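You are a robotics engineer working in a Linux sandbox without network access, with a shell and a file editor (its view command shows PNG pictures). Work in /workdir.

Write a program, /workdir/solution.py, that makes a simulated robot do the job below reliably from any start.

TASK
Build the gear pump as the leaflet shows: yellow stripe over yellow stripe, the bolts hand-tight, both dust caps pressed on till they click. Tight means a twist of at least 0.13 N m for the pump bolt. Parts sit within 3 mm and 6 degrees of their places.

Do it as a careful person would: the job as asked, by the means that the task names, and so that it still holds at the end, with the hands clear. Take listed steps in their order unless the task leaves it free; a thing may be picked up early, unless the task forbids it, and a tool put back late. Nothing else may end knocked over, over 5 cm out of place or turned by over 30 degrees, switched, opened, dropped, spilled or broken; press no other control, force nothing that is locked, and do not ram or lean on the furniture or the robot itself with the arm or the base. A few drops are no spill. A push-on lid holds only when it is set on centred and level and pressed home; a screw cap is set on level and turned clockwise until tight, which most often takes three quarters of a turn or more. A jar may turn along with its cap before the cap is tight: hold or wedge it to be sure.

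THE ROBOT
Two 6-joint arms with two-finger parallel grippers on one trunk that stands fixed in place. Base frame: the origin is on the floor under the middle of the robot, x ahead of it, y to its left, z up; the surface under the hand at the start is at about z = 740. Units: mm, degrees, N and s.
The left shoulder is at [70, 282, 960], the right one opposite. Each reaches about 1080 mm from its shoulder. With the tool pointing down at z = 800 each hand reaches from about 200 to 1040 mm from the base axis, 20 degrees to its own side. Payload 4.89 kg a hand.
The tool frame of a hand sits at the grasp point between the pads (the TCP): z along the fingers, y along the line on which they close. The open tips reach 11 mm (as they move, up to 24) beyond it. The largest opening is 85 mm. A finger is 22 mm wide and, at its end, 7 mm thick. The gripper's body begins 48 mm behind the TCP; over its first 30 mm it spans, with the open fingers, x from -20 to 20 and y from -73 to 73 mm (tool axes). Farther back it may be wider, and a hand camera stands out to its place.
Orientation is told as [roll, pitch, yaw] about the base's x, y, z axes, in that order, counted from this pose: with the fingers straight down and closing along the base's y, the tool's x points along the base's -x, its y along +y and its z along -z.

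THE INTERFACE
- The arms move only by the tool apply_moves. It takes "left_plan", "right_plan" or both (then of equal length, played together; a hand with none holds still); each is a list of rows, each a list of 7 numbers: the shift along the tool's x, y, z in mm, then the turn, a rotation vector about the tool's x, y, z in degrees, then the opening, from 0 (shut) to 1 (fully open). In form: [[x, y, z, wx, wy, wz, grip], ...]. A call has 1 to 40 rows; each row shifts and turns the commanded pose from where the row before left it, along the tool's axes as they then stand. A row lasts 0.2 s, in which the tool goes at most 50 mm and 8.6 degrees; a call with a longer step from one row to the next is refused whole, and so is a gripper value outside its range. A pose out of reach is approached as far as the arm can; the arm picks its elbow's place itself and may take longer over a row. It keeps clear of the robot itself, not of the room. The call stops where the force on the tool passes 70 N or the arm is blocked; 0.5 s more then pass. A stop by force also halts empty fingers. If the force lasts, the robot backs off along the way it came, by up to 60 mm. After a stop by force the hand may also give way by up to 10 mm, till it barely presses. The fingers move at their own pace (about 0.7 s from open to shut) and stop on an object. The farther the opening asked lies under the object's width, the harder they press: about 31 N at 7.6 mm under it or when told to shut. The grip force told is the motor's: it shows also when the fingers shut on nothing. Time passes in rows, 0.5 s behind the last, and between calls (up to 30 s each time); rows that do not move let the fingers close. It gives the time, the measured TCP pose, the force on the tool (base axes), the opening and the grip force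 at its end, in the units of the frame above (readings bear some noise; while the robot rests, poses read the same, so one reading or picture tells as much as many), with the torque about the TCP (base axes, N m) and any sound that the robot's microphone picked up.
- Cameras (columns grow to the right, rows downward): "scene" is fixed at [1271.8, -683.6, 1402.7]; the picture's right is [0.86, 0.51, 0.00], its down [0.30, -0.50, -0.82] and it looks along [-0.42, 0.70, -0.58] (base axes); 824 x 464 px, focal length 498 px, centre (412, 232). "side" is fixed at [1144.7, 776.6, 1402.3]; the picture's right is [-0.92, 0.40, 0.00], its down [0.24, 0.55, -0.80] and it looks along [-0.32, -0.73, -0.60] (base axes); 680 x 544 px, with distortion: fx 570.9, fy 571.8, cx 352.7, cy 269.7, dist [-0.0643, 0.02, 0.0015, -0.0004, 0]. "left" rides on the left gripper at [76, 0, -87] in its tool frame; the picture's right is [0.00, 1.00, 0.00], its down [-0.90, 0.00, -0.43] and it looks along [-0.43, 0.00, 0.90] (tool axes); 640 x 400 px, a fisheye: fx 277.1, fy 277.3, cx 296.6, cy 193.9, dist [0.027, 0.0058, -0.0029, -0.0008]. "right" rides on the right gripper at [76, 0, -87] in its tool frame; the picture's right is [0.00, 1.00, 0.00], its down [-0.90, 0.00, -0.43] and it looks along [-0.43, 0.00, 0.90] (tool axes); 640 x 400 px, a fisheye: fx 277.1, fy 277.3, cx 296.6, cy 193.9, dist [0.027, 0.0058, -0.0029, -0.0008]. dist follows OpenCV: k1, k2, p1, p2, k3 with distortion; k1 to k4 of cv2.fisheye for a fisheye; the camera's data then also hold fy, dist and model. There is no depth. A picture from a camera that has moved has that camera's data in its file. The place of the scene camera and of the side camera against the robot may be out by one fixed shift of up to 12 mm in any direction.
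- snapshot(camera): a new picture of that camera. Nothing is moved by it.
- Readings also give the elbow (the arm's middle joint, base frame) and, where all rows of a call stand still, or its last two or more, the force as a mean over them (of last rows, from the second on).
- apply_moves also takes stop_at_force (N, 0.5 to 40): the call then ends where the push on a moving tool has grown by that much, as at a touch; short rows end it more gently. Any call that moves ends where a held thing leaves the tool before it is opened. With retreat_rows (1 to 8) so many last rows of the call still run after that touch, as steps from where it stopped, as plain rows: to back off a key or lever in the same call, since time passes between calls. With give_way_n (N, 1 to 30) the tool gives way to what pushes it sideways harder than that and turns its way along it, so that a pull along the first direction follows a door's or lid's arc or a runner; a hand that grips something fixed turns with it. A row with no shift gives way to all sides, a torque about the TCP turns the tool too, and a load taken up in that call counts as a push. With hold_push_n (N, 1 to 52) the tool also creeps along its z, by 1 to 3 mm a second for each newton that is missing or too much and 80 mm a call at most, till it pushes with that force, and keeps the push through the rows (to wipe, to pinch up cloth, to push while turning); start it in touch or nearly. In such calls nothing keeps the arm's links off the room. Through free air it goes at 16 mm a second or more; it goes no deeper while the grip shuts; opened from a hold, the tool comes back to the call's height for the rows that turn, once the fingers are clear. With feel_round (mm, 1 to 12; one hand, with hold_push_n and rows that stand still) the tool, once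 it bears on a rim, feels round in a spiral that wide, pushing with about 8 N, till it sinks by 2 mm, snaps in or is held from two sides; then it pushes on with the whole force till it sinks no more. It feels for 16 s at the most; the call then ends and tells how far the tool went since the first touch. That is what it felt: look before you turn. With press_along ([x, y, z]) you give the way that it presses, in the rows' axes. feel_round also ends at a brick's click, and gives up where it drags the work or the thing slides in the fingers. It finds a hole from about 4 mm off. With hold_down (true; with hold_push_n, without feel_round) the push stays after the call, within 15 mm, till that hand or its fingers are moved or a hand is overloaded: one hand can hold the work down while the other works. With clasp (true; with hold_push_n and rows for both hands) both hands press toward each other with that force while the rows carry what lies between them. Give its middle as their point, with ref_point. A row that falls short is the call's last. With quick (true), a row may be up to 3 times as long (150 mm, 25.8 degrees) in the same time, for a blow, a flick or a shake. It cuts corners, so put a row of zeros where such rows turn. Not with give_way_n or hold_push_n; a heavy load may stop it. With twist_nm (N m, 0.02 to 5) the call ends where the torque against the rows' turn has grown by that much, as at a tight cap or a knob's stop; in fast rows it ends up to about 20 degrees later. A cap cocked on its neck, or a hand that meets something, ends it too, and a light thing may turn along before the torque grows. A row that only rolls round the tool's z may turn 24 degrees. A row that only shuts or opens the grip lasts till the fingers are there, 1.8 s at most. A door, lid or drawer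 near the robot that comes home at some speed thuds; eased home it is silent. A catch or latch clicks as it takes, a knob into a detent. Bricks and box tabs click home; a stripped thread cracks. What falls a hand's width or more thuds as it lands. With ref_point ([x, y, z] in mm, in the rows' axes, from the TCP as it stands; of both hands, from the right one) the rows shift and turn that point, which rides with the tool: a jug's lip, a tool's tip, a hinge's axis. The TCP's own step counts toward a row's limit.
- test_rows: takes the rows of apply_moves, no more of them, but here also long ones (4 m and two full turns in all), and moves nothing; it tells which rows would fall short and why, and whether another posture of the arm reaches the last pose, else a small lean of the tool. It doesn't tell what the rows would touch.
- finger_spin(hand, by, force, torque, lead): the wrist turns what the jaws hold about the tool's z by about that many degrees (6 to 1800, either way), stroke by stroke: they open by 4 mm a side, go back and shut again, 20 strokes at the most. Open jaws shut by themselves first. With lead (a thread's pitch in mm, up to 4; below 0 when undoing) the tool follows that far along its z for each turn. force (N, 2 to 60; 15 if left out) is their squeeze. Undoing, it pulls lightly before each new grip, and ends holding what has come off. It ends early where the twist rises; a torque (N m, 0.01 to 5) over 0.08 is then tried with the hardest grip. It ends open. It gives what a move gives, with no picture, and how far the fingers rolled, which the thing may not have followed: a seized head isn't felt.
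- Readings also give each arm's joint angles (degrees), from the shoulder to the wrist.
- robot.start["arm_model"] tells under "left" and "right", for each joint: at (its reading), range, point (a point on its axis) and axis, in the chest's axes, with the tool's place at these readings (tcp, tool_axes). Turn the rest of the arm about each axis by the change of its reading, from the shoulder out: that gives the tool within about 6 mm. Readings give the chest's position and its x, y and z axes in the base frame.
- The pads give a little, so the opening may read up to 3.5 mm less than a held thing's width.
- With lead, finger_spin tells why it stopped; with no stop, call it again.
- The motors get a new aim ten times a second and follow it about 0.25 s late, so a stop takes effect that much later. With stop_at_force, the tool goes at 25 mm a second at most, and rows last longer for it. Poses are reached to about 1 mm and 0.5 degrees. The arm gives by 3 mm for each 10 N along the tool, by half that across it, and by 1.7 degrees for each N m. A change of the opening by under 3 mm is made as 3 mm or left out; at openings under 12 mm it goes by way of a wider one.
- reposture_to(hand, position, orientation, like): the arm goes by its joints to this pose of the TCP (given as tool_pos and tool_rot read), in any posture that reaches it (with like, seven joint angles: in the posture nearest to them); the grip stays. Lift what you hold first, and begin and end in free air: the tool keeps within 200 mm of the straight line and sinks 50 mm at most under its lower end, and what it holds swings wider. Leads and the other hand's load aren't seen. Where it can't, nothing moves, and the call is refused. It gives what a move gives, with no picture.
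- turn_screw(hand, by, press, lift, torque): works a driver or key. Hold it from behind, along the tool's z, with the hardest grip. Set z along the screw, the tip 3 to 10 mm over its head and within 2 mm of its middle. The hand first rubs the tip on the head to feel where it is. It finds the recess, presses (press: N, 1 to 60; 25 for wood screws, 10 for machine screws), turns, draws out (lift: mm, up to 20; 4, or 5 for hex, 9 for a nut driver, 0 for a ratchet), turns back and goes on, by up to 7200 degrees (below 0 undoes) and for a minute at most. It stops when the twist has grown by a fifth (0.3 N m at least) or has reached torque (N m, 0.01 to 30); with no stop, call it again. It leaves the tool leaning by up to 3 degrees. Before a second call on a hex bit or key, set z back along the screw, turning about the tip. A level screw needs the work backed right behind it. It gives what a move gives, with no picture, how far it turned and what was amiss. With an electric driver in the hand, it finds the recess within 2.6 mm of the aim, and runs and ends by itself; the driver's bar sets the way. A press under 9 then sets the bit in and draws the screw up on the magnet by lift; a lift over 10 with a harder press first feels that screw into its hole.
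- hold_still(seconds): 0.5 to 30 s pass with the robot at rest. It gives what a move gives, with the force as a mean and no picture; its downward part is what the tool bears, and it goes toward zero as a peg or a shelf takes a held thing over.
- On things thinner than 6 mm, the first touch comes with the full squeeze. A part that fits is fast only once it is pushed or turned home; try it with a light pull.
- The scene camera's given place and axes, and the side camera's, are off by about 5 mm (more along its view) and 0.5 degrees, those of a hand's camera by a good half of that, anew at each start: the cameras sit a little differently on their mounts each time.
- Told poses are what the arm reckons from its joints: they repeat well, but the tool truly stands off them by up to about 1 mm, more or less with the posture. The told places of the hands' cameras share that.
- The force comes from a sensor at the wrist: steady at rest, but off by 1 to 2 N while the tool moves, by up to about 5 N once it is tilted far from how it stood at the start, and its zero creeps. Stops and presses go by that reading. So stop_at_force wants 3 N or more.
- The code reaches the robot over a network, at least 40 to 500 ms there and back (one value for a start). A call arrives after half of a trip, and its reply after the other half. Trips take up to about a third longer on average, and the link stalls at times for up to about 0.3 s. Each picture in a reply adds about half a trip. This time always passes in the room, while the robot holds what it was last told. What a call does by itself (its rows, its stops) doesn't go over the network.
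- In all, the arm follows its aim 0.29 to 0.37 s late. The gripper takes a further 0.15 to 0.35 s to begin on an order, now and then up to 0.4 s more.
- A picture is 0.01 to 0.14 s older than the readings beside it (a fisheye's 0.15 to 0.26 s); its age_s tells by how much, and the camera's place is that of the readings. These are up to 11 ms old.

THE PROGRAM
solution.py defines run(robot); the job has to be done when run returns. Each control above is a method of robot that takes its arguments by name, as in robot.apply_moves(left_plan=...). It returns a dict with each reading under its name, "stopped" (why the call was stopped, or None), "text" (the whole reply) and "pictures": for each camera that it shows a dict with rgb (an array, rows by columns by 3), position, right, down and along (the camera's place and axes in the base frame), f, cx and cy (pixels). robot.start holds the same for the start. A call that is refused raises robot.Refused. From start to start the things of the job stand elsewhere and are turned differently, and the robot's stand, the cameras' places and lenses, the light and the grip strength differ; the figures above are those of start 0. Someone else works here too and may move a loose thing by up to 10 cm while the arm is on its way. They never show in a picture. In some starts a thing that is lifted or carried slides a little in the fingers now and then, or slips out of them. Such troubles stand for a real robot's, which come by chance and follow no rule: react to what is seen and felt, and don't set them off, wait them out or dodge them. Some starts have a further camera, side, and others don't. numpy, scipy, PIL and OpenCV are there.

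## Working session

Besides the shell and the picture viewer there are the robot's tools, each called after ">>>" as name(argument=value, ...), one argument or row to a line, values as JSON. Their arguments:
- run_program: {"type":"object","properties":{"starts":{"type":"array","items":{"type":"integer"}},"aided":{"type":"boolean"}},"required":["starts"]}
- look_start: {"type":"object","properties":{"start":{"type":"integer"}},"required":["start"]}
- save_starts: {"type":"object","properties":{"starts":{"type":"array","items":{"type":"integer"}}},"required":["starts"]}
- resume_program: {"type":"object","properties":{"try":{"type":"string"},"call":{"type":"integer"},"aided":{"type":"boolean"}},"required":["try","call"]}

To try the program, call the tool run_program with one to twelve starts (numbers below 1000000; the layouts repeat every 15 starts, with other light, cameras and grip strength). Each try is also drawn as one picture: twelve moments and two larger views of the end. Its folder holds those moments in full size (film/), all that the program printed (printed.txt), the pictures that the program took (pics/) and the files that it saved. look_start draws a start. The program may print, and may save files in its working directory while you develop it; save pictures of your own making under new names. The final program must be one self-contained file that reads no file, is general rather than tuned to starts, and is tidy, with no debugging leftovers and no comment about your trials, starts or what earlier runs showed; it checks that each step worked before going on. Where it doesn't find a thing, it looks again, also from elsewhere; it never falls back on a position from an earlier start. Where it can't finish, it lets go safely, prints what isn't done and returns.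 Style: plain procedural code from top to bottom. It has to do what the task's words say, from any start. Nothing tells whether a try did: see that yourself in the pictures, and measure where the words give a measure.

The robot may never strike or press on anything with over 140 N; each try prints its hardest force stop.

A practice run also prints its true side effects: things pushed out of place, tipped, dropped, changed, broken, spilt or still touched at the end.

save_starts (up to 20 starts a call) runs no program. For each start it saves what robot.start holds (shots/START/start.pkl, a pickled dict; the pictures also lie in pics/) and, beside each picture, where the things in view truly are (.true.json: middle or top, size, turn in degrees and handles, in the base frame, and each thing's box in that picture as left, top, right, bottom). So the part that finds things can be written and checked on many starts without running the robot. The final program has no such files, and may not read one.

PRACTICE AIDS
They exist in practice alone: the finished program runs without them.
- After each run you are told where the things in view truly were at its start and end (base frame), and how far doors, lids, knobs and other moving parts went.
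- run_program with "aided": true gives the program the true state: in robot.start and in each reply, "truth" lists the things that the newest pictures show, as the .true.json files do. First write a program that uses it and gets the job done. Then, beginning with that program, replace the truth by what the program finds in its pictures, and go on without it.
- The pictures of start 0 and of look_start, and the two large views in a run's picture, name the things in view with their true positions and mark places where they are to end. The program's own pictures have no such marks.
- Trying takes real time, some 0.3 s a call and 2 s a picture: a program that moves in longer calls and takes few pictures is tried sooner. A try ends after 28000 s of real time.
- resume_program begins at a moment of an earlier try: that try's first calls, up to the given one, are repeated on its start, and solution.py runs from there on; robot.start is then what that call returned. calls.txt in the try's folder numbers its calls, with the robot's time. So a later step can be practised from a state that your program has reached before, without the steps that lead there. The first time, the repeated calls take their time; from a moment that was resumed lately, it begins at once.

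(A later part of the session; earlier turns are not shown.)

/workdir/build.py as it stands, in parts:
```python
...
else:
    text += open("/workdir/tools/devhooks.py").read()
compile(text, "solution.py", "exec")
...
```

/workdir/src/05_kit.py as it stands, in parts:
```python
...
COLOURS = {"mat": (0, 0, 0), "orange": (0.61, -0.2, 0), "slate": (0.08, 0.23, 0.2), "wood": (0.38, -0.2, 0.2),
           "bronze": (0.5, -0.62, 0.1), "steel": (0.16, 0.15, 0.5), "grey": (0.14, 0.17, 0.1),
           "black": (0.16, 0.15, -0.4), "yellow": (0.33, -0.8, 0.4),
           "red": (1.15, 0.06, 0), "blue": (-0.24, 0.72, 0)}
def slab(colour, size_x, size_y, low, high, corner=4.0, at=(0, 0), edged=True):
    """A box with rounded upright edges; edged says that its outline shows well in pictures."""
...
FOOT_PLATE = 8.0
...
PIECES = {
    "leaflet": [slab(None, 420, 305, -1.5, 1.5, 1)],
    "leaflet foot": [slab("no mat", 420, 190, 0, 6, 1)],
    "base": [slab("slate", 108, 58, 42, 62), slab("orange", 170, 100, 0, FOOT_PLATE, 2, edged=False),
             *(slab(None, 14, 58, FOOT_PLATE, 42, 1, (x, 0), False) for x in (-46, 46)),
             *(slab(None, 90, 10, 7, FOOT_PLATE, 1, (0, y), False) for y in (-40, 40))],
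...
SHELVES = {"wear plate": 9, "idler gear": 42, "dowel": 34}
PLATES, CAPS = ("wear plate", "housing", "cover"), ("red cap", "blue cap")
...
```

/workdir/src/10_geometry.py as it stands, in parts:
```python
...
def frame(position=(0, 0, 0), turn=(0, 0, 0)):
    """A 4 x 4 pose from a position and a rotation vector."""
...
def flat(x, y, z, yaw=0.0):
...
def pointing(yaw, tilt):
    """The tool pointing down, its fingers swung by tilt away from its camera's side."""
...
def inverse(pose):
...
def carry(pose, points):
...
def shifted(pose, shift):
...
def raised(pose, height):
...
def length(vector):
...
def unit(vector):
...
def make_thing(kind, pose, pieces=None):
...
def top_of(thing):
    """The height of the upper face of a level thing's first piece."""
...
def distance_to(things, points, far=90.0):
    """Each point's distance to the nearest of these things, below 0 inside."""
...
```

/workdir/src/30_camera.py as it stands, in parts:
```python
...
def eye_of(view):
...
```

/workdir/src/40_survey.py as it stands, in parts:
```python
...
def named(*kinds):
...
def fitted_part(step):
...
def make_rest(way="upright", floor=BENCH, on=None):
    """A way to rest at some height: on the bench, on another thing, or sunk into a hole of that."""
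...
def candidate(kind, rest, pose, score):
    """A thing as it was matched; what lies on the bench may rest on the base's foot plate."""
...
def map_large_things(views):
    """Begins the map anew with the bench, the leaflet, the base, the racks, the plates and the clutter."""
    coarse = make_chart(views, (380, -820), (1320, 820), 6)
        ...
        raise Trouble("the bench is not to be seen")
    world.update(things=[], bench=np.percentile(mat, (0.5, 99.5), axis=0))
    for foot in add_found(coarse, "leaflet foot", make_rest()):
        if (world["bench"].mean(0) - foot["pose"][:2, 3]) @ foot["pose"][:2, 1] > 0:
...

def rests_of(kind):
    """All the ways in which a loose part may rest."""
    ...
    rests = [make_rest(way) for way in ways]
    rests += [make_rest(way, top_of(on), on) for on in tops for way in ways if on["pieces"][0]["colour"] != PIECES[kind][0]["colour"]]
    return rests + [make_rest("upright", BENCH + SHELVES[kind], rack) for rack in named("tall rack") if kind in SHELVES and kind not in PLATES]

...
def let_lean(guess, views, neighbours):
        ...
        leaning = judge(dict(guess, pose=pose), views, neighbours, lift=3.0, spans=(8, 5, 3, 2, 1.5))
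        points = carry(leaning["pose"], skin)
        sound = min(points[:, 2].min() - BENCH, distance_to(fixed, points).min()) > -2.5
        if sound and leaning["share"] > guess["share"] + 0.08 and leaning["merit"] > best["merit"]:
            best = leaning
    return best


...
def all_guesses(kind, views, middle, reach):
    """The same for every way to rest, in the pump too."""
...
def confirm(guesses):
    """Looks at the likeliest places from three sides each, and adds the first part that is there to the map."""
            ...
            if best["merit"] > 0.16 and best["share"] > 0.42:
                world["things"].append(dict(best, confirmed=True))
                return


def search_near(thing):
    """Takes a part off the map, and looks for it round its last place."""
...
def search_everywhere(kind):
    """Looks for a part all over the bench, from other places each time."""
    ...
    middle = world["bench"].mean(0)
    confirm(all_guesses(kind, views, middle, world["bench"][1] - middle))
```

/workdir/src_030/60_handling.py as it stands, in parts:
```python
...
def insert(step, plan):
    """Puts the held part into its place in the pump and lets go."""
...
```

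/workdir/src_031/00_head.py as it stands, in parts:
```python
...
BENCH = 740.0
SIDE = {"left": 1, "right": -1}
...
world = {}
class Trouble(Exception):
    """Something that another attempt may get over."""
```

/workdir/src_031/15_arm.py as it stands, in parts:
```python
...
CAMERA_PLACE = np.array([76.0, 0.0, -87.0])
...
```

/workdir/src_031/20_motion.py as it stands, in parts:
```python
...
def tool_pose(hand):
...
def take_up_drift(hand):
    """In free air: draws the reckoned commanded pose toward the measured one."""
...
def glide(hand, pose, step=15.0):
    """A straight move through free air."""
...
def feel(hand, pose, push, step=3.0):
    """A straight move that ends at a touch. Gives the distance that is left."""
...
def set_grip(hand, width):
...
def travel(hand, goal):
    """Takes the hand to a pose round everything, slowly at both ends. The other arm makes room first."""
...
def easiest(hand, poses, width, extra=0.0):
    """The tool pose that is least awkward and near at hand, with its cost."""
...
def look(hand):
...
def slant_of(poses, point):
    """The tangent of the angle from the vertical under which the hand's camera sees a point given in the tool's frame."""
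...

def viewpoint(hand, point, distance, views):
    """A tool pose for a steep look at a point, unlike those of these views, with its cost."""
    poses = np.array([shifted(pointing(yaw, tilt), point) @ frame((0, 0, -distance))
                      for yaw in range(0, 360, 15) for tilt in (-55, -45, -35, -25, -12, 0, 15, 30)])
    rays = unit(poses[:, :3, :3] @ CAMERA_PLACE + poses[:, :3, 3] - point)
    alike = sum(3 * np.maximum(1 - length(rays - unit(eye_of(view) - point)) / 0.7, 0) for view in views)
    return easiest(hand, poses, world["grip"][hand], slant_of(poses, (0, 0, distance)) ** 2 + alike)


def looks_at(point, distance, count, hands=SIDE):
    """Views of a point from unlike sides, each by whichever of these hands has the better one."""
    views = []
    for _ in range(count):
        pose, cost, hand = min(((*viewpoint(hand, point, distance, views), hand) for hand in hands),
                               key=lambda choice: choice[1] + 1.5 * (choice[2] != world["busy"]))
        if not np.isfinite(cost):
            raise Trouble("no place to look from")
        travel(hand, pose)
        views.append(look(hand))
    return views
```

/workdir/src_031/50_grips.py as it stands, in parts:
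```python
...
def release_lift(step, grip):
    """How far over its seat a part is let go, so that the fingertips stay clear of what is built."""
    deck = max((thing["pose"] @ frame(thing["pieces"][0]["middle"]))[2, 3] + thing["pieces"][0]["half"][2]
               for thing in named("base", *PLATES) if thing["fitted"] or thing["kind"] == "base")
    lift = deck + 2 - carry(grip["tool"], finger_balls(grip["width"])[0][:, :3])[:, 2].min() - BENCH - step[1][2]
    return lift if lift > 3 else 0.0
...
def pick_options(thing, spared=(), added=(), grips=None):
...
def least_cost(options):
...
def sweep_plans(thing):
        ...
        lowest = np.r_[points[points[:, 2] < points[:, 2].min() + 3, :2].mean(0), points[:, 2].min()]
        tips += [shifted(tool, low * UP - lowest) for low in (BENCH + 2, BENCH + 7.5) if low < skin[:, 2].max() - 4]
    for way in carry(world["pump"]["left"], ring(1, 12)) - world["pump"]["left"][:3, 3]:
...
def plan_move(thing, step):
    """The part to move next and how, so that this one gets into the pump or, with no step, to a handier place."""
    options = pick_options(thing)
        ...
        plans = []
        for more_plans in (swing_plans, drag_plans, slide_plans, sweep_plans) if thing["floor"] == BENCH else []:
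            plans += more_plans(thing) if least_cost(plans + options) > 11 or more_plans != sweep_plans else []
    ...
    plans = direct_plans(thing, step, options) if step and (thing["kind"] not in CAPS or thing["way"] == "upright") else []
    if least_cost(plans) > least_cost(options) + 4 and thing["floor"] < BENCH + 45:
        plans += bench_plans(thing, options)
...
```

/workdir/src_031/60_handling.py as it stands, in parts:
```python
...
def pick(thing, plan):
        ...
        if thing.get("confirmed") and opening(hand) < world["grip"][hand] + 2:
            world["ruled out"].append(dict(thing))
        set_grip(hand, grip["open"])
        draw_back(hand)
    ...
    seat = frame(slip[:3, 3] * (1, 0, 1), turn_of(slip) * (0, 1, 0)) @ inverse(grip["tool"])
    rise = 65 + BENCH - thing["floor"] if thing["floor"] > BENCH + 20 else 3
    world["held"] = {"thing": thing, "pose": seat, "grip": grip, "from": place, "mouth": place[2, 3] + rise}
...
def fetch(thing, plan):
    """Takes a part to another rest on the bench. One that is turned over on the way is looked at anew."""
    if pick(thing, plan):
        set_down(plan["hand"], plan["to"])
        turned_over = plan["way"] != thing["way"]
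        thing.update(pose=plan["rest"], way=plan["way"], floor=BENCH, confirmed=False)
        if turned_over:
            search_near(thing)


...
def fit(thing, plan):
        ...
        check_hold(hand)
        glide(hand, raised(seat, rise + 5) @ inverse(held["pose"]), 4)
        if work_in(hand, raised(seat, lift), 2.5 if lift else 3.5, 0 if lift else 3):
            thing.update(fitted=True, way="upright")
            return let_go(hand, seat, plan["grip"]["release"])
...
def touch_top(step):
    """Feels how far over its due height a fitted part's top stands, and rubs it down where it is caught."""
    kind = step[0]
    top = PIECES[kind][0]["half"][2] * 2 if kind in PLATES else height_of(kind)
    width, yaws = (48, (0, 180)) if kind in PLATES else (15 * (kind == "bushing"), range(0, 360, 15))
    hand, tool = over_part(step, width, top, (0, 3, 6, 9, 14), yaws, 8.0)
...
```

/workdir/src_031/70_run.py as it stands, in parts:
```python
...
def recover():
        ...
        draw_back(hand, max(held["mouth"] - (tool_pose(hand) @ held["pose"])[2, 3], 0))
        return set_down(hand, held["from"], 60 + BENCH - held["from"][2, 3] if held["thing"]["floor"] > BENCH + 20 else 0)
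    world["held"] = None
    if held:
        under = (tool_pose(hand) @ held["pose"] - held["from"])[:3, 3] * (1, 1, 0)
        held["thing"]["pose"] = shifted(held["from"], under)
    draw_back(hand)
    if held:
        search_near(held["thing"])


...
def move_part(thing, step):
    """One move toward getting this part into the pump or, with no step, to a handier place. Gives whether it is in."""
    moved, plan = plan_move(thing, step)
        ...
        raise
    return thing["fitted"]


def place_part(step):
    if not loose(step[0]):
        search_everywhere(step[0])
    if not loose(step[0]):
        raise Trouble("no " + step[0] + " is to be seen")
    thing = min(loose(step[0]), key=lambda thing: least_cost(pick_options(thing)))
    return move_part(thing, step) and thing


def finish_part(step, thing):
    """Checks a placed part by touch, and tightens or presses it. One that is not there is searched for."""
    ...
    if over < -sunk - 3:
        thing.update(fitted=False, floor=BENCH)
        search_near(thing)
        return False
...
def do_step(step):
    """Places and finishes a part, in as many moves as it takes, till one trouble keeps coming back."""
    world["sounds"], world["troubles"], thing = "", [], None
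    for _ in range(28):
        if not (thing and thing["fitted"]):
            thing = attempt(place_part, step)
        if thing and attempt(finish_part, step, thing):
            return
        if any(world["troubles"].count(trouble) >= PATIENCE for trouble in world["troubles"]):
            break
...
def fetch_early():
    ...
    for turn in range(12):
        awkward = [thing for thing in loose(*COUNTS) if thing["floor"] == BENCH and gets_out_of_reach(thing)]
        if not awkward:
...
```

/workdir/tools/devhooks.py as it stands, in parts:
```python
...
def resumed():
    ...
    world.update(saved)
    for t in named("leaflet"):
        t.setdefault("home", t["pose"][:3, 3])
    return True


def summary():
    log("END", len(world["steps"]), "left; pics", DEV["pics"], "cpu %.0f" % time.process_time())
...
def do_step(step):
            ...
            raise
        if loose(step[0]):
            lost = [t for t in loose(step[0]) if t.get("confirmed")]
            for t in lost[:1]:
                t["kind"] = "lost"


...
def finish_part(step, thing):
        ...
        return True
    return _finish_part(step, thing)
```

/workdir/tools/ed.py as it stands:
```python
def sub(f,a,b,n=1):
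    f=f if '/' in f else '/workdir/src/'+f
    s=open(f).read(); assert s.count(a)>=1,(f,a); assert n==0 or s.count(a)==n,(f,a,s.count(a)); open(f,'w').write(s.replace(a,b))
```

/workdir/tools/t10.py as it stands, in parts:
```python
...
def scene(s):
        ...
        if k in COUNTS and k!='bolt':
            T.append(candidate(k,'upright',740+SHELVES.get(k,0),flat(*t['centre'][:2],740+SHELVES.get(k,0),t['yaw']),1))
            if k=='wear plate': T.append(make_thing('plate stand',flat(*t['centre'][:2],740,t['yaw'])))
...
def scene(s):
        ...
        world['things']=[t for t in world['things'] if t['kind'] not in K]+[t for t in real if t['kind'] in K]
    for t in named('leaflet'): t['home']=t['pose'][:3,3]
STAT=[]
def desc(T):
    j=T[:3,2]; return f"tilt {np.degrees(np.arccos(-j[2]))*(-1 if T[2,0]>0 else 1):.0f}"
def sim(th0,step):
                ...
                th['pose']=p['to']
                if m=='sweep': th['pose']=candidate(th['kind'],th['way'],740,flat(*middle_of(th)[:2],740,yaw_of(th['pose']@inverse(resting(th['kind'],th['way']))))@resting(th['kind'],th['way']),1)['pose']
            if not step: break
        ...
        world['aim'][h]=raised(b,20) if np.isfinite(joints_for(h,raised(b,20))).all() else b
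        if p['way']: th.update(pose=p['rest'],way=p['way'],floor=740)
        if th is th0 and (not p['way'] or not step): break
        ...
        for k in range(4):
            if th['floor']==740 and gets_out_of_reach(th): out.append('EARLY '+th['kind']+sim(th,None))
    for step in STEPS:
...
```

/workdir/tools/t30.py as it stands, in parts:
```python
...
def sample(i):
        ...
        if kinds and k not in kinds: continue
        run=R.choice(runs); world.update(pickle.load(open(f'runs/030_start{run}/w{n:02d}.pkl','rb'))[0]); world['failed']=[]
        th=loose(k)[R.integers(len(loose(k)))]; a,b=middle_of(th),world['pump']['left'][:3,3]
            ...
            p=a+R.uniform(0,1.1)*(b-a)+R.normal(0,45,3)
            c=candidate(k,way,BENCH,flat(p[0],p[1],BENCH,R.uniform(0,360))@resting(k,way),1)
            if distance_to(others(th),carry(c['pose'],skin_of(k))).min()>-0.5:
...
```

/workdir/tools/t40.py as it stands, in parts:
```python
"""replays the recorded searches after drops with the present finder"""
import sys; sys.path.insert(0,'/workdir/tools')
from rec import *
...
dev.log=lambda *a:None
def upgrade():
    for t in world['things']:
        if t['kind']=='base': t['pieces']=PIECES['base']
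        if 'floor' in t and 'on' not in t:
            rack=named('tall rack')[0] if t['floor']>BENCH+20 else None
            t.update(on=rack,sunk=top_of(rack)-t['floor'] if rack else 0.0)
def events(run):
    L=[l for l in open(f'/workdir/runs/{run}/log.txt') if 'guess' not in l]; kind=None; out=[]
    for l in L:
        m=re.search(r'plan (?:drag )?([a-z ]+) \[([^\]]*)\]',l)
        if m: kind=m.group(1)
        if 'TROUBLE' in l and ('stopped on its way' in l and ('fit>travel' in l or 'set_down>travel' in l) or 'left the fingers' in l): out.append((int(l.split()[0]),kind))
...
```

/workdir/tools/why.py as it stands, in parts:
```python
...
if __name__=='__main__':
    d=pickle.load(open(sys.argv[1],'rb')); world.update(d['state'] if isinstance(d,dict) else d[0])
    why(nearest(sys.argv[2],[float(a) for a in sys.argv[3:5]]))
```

View /workdir/view/a.png

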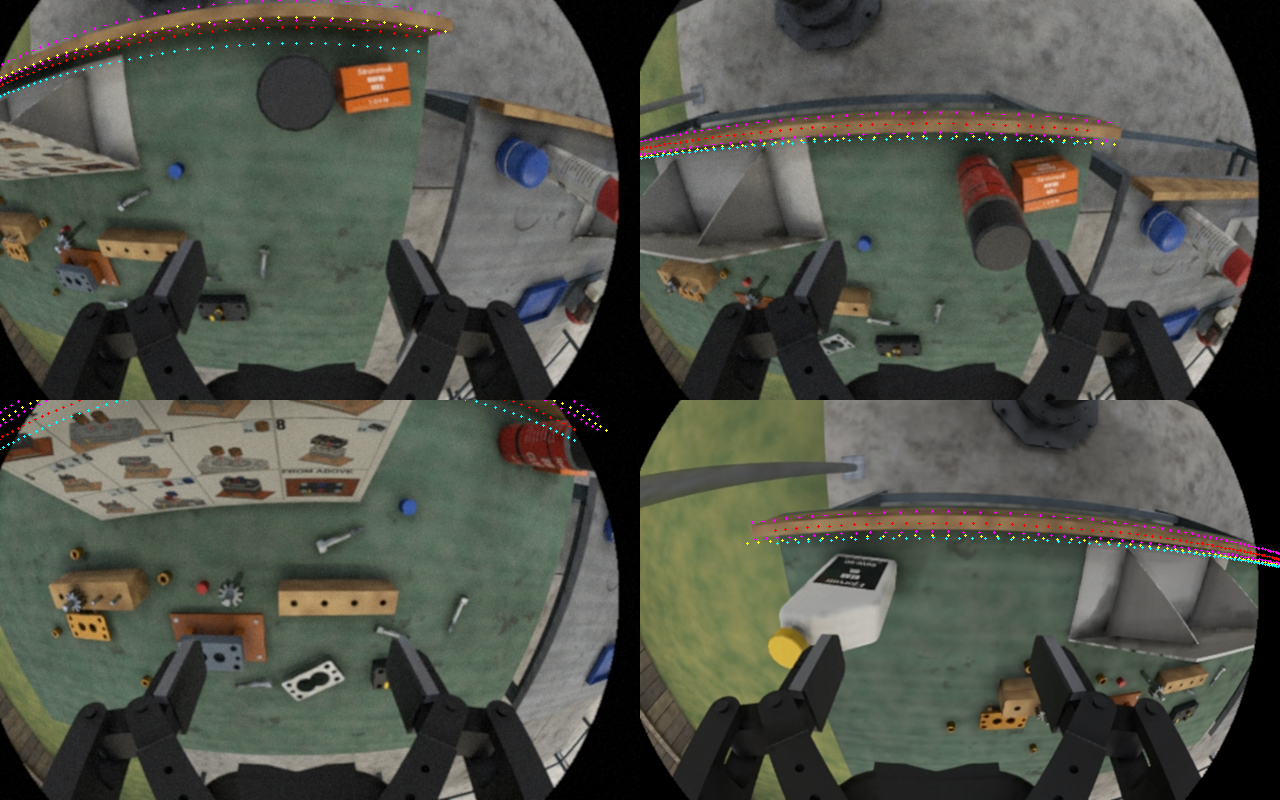

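```bash
cd /workdir && cat > /tmp/e.py <<'E'
import sys; sys.path.insert(0,'/workdir/tools')
from ed import sub
f='40_survey.py'
sub(f,'''for on in tops for way in ways if on["pieces"][0]["colour"] != PIECES[kind][0]["colour"]]
''','''for on in tops for way in ways if stands_out(kind, on)]
''')
sub(f,'''def rests_of(kind):''','''def stands_out(kind, on):
    colours = PIECES[kind][0]["colour"], on["pieces"][0]["colour"] or "wood"
    return length(np.subtract(*(COLOURS[colour] for colour in colours))) > 0.42


def rests_of(kind):''')
sub(f,'''        points = carry(leaning["pose"], skin)
        sound = min(points[:, 2].min() - BENCH, distance_to(fixed, points).min()) > -2.5
        if sound and leaning["share"] > guess["share"] + 0.08 and leaning["merit"] > best["merit"]:
            best = leaning
''','''        points = carry(leaning["pose"], skin)
        depth = -min(points[:, 2].min() - BENCH, distance_to(fixed, points).min(), 0)
        differs = abs(points - carry(guess["pose"], skin))[:, 2].max() > 3
        if differs and depth < 2.5 and leaning["share"] > guess["share"] + 0.08 and leaning["merit"] > best["merit"]:
            best = dict(leaning, pose=raised(leaning["pose"], depth))
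''')
sub(f,'''    world.update(things=[], bench=np.percentile(mat, (0.5, 99.5), axis=0))
''','''    low, high = world["bench"] = np.percentile(mat, (0.5, 99.5), axis=0)
    world["things"] = [make_thing("rail", flat(x, 0, BENCH), [slab(None, 70, 1800, 0, 88)]) for x in (low[0] - 45, high[0] + 45)]
''')
sub(f,'"""Begins the map anew with the bench, the leaflet,','"""Begins the map anew with the bench and room for a rail along its edges, the leaflet,')
f='20_motion.py'
s=open('/workdir/src/'+f).read(); a=s.index('def viewpoint(')
s=s[:a]+'''def viewpoint(hand, point, distance, views):
    """A tool pose for a steep look at a point, from farther off if need be and unlike these views, with its cost."""
    settings = np.array(list(itertools.product(range(0, 360, 15), (-55, -45, -35, -25, -12, 0, 15, 30), (0, 50, 110))))
    poses = np.array([shifted(pointing(yaw, tilt), point) @ frame((0, 0, -distance - more)) for yaw, tilt, more in settings])
    rays = unit(poses[:, :3, :3] @ CAMERA_PLACE + poses[:, :3, 3] - point)
    alike = sum(3 * np.maximum(1 - length(rays - unit(eye_of(view) - point)) / 0.7, 0) for view in views)
    return easiest(hand, poses, 85, slant_of(poses, (0, 0, distance)) ** 2 + alike + settings[:, 2] / 20)


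def looks_at(point, distance, count, hands=SIDE):
    """Views of a point from unlike sides, each by whichever of these hands has the better one."""
    views = []
    for _ in range(count):
        pose, cost, hand = min(((*viewpoint(hand, point, distance, views), hand) for hand in hands),
                               key=lambda choice: choice[1] + 1.5 * (choice[2] != world["busy"]))
        if not np.isfinite(cost):
            raise Trouble("no place to look from")
        travel(hand, pose)
        if world["grip"][hand] < 85:
            set_grip(hand, 85)
        views.append(look(hand))
    return views
'''
open('/workdir/src/'+f,'w').write(s)
f='50_grips.py'
sub(f,'''    deck = max((thing["pose"] @ frame(thing["pieces"][0]["middle"]))[2, 3] + thing["pieces"][0]["half"][2]
               for thing in named("base", *PLATES) if thing["fitted"] or thing["kind"] == "base")
''','''    deck = max(top_of(thing) for thing in named("base", *PLATES) if thing["fitted"] or thing["kind"] == "base")
''')
sub(f,'if thing["floor"] == BENCH else []:','if not thing["sunk"] else []:')
sub(f,' + 4 and thing["floor"] < BENCH + 45:',' + 4:')
sub(f,'for low in (BENCH + 2, BENCH + 7.5) if low <','for low in thing["floor"] + np.array([2, FOOT_PLATE + 1.5]) if low <')
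f='60_handling.py'
sub(f,'rise = 65 + BENCH - thing["floor"] if thing["floor"] > BENCH + 20 else 3','rise = thing["sunk"] + 5 if thing["sunk"] else 3')
sub(f,'thing.update(fitted=True, way="upright")','thing.update(make_rest("upright", seat[2, 3]), fitted=step)')
sub(f,'''    """Takes a part to another rest on the bench. One that is turned over on the way is looked at anew."""
    if pick(thing, plan):
        set_down(plan["hand"], plan["to"])
        turned_over = plan["way"] != thing["way"]
        thing.update(pose=plan["rest"], way=plan["way"], floor=BENCH, confirmed=False)
        if turned_over:
            search_near(thing)
''','''    """Takes a part to another rest on the bench. One that may topple there is looked at anew."""
    if pick(thing, plan):
        set_down(plan["hand"], plan["to"])
        unsteady = plan["way"] != thing["way"] or "gear" in thing["kind"]
        thing.update(make_rest(plan["way"]), pose=plan["rest"], confirmed=False)
        if unsteady:
            search_near(thing)
''')
sub(f,'''        glide(hand, raised(seat, rise + 5) @ inverse(held["pose"]), 4)
''','''        feel(hand, raised(seat, rise + 5) @ inverse(held["pose"]), 8, 4)
        take_up_drift(hand)
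''')
f='70_run.py'
sub(f,'''        return set_down(hand, held["from"], 60 + BENCH - held["from"][2, 3] if held["thing"]["floor"] > BENCH + 20 else 0)
    world["held"] = None
    if held:
        under = (tool_pose(hand) @ held["pose"] - held["from"])[:3, 3] * (1, 1, 0)
        held["thing"]["pose"] = shifted(held["from"], under)
    draw_back(hand)
    if held:
        search_near(held["thing"])
''','''        set_down(hand, held["from"], held["thing"]["sunk"])
    else:
        world["held"] = None
        if held:
            held["thing"]["pose"] = shifted(held["from"], (tool_pose(hand) @ held["pose"] - held["from"])[:3, 3] * (1, 1, 0))
        draw_back(hand)
    if held:
        search_near(held["thing"])
''')
sub(f,'''no step, to a handier place. Gives whether it is in."""''','''no step, to a handier place."""''')
sub(f,'''        raise
    return thing["fitted"]
''','''        raise
''')
sub(f,'''    if not loose(step[0]):
        search_everywhere(step[0])
    if not loose(step[0]):
        raise Trouble("no " + step[0] + " is to be seen")
    thing = min(loose(step[0]), key=lambda thing: least_cost(pick_options(thing)))
    return move_part(thing, step) and thing
''','''    if loose(step[0]):
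        move_part(min(loose(step[0]), key=lambda thing: least_cost(pick_options(thing))), step)
    elif not search_everywhere(step[0]):
        raise Trouble("no " + step[0] + " is to be seen")
''')
sub(f,'''def finish_part(step, thing):''','''def finish_part(step):''')
sub(f,'''    kind = step[0]
    hand, tool, over = touch_top(step)
    sunk''','''    kind, thing = step[0], fitted_part(step)
    hand, tool, over = touch_top(step)
    sunk''')
sub(f,'''        thing.update(fitted=False, floor=BENCH)
''','''        world["ruled out"].append(dict(thing))
''')
sub(f,'''    world["sounds"], world["troubles"], thing = "", [], None
    for _ in range(28):
        if not (thing and thing["fitted"]):
            thing = attempt(place_part, step)
        if thing and attempt(finish_part, step, thing):
            return
''','''    world["sounds"], world["troubles"] = "", []
    for _ in range(28):
        if not fitted_part(step):
            attempt(place_part, step)
        if fitted_part(step) and attempt(finish_part, step):
            return
''')
sub(f,'if thing["floor"] == BENCH and gets_out_of_reach(thing)]','if not thing["sunk"] and gets_out_of_reach(thing)]')
f='40_survey.py'
sub(f,'''                world["things"].append(dict(best, confirmed=True))
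                return
''','''                world["things"].append(dict(best, confirmed=True))
                return True
    return False
''')
sub(f,'''    confirm(all_guesses(kind, views, middle, world''','''    return confirm(all_guesses(kind, views, middle, world''')
f='/workdir/tools/devhooks.py'
sub(f,'def finish_part(step, thing):','def finish_part(step):'); sub(f,'_finish_part(step, thing)','_finish_part(step)')
sub(f,'''    for t in named("leaflet"):
        t.setdefault("home", t["pose"][:3, 3])
''','''    upgrade()
''')
sub(f,'def summary():','''def upgrade():
    for t in world["things"]:
        if t["kind"] == "base":
            t["pieces"] = PIECES["base"]
        if "floor" in t and "on" not in t:
            t.update(make_rest(t["way"], t["floor"], named("tall rack")[0] if t["floor"] > BENCH + 20 and not t["fitted"] else None))
    if not named("rail"):
        world["things"] += [make_thing("rail", flat(x, 0, BENCH), [slab(None, 70, 1800, 0, 88)]) for x in world["bench"][:, 0] + (-45, 45)]


def summary():''')
# offline tools
s=open('/workdir/tools/devhooks.py').read(); up=s[s.index('def upgrade():'):s.index('def summary():')]
open('/workdir/tools/dev.py','a').write(up)
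s=open('/workdir/tools/t40.py').read(); s=s[:s.index('def upgrade():')]+s[s.index('def events('):]; open('/workdir/tools/t40.py','w').write(s)
f='/workdir/tools/t10.py'
sub(f,"candidate(k,'upright',740+SHELVES.get(k,0),flat(","candidate(k,make_rest('upright',740+SHELVES.get(k,0),T[1] if k in('dowel','idler gear') else None),flat(")
sub(f,"candidate(th['kind'],th['way'],740,","candidate(th['kind'],make_rest(th['way']),")
sub(f,"    for t in named('leaflet'): t['home']=t['pose'][:3,3]\n","    for t in named('leaflet'): t['home']=t['pose'][:3,3]\n    upgrade()\n")
sub(f,"th.update(pose=p['rest'],way=p['way'],floor=740)","th.update(make_rest(p['way']),pose=p['rest'])")
sub(f,"th['floor']==740 and gets","not th['sunk'] and gets")
f='/workdir/tools/t30.py'
sub(f,"world['failed']=[]","world['failed']=[]; upgrade()"); sub(f,"candidate(k,way,BENCH,","candidate(k,make_rest(way),")
sub('/workdir/tools/why.py',"else d[0])\n","else d[0]); upgrade()\n")
E
python /tmp/e.py; (python tools/t10.py 0 1 3 7 8 > /tmp/o1 2>&1 & python tools/t10.py 2 5 6 9 14 > /tmp/o2 2>&1; wait); cat /tmp/o1 /tmp/o2 | cut -c1-600
```

```text
0 72s [390.8 183.3 416.  383.8   0.6] bolt l -40/6.0> l -45/1.5
1 95s [407.3 162.4 427.3 392.3   0.5] EARLY bushing r -36/4.9>; EARLY housing SLIDE_LEAFLET l[ -0. -32.] -35/12.1(1s); EARLY bolt l -32/6.0>; EARLY bolt SWING l -33/11.1(5s); EARLY bolt l -30/7.8>; housing l -47/11.5> l -20/1.9
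3 79s [358.5 173.4 404.8 356.9   0.5] housing l -36/8.0> l -10/1.6; bushing r 47/13.2> r -36/2.2; bolt l -15/5.0> l -38/2.4; bolt l -15/5.7> l -52/2.5; bolt l -0/8.5> l -38/1.5
7 89s [297.2 173.2 363.5 342.6   0.5] cover l -20/3.2> r -20/1.3; bolt r -15/4.9> r -52/2.1
8 81s [359.1 198.3 418.4 383.1   0.6] EARLY housing DRAG r[-15. -26.] 25/7.8(6s); EARLY housing r -30/6.7>; bolt r 15/6.4> r -30/2.8; bolt l -30/5.6> l -45/1.8
2 91s [379.9 179.  411.7 375.9   0.6] EARLY bolt r -22/6.8>; bolt r -33/8.2> r -38/2.7
5 92s [355.3 195.5 398.4 359.3   0.5] EARLY bolt l 30/10.9>; bolt l -0/9.0> l -52/2.2
6 89s [363.6 163.8 379.8 339.3   0.5] EARLY housing DRAG r[-95. -55.] 33/4.6(5s); bolt l -15/5.3> l -52/2.5; bolt l -45/5.9> l -45/1.7
9 77s [311.9 166.9 357.2 321.3   0.5] wear plate [drive gear] r -10/2.6> r -45/3.7; bolt l -15/4.2> l -38/1.4; bolt l -15/5.2; bolt l -15/4.6> l -38/1.6
14 69s [386.7 159.1 406.6 377.4   0.6] EARLY bolt DRAG l[-29.  -7.] 44/15.2(2s); EARLY bolt l -32/5.2>; cover l -28/3.6> l -20/1.3
```

```bash
cd /workdir; wc -l src/*.py; cat dev.json
```

```text
    24 src/00_head.py
    83 src/05_kit.py
   157 src/10_geometry.py
   177 src/15_arm.py
   158 src/20_motion.py
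   166 src/30_camera.py
   117 src/35_finding.py
   351 src/40_survey.py
   363 src/50_grips.py
   347 src/60_handling.py
   146 src/70_run.py
  2089 total
{}
```

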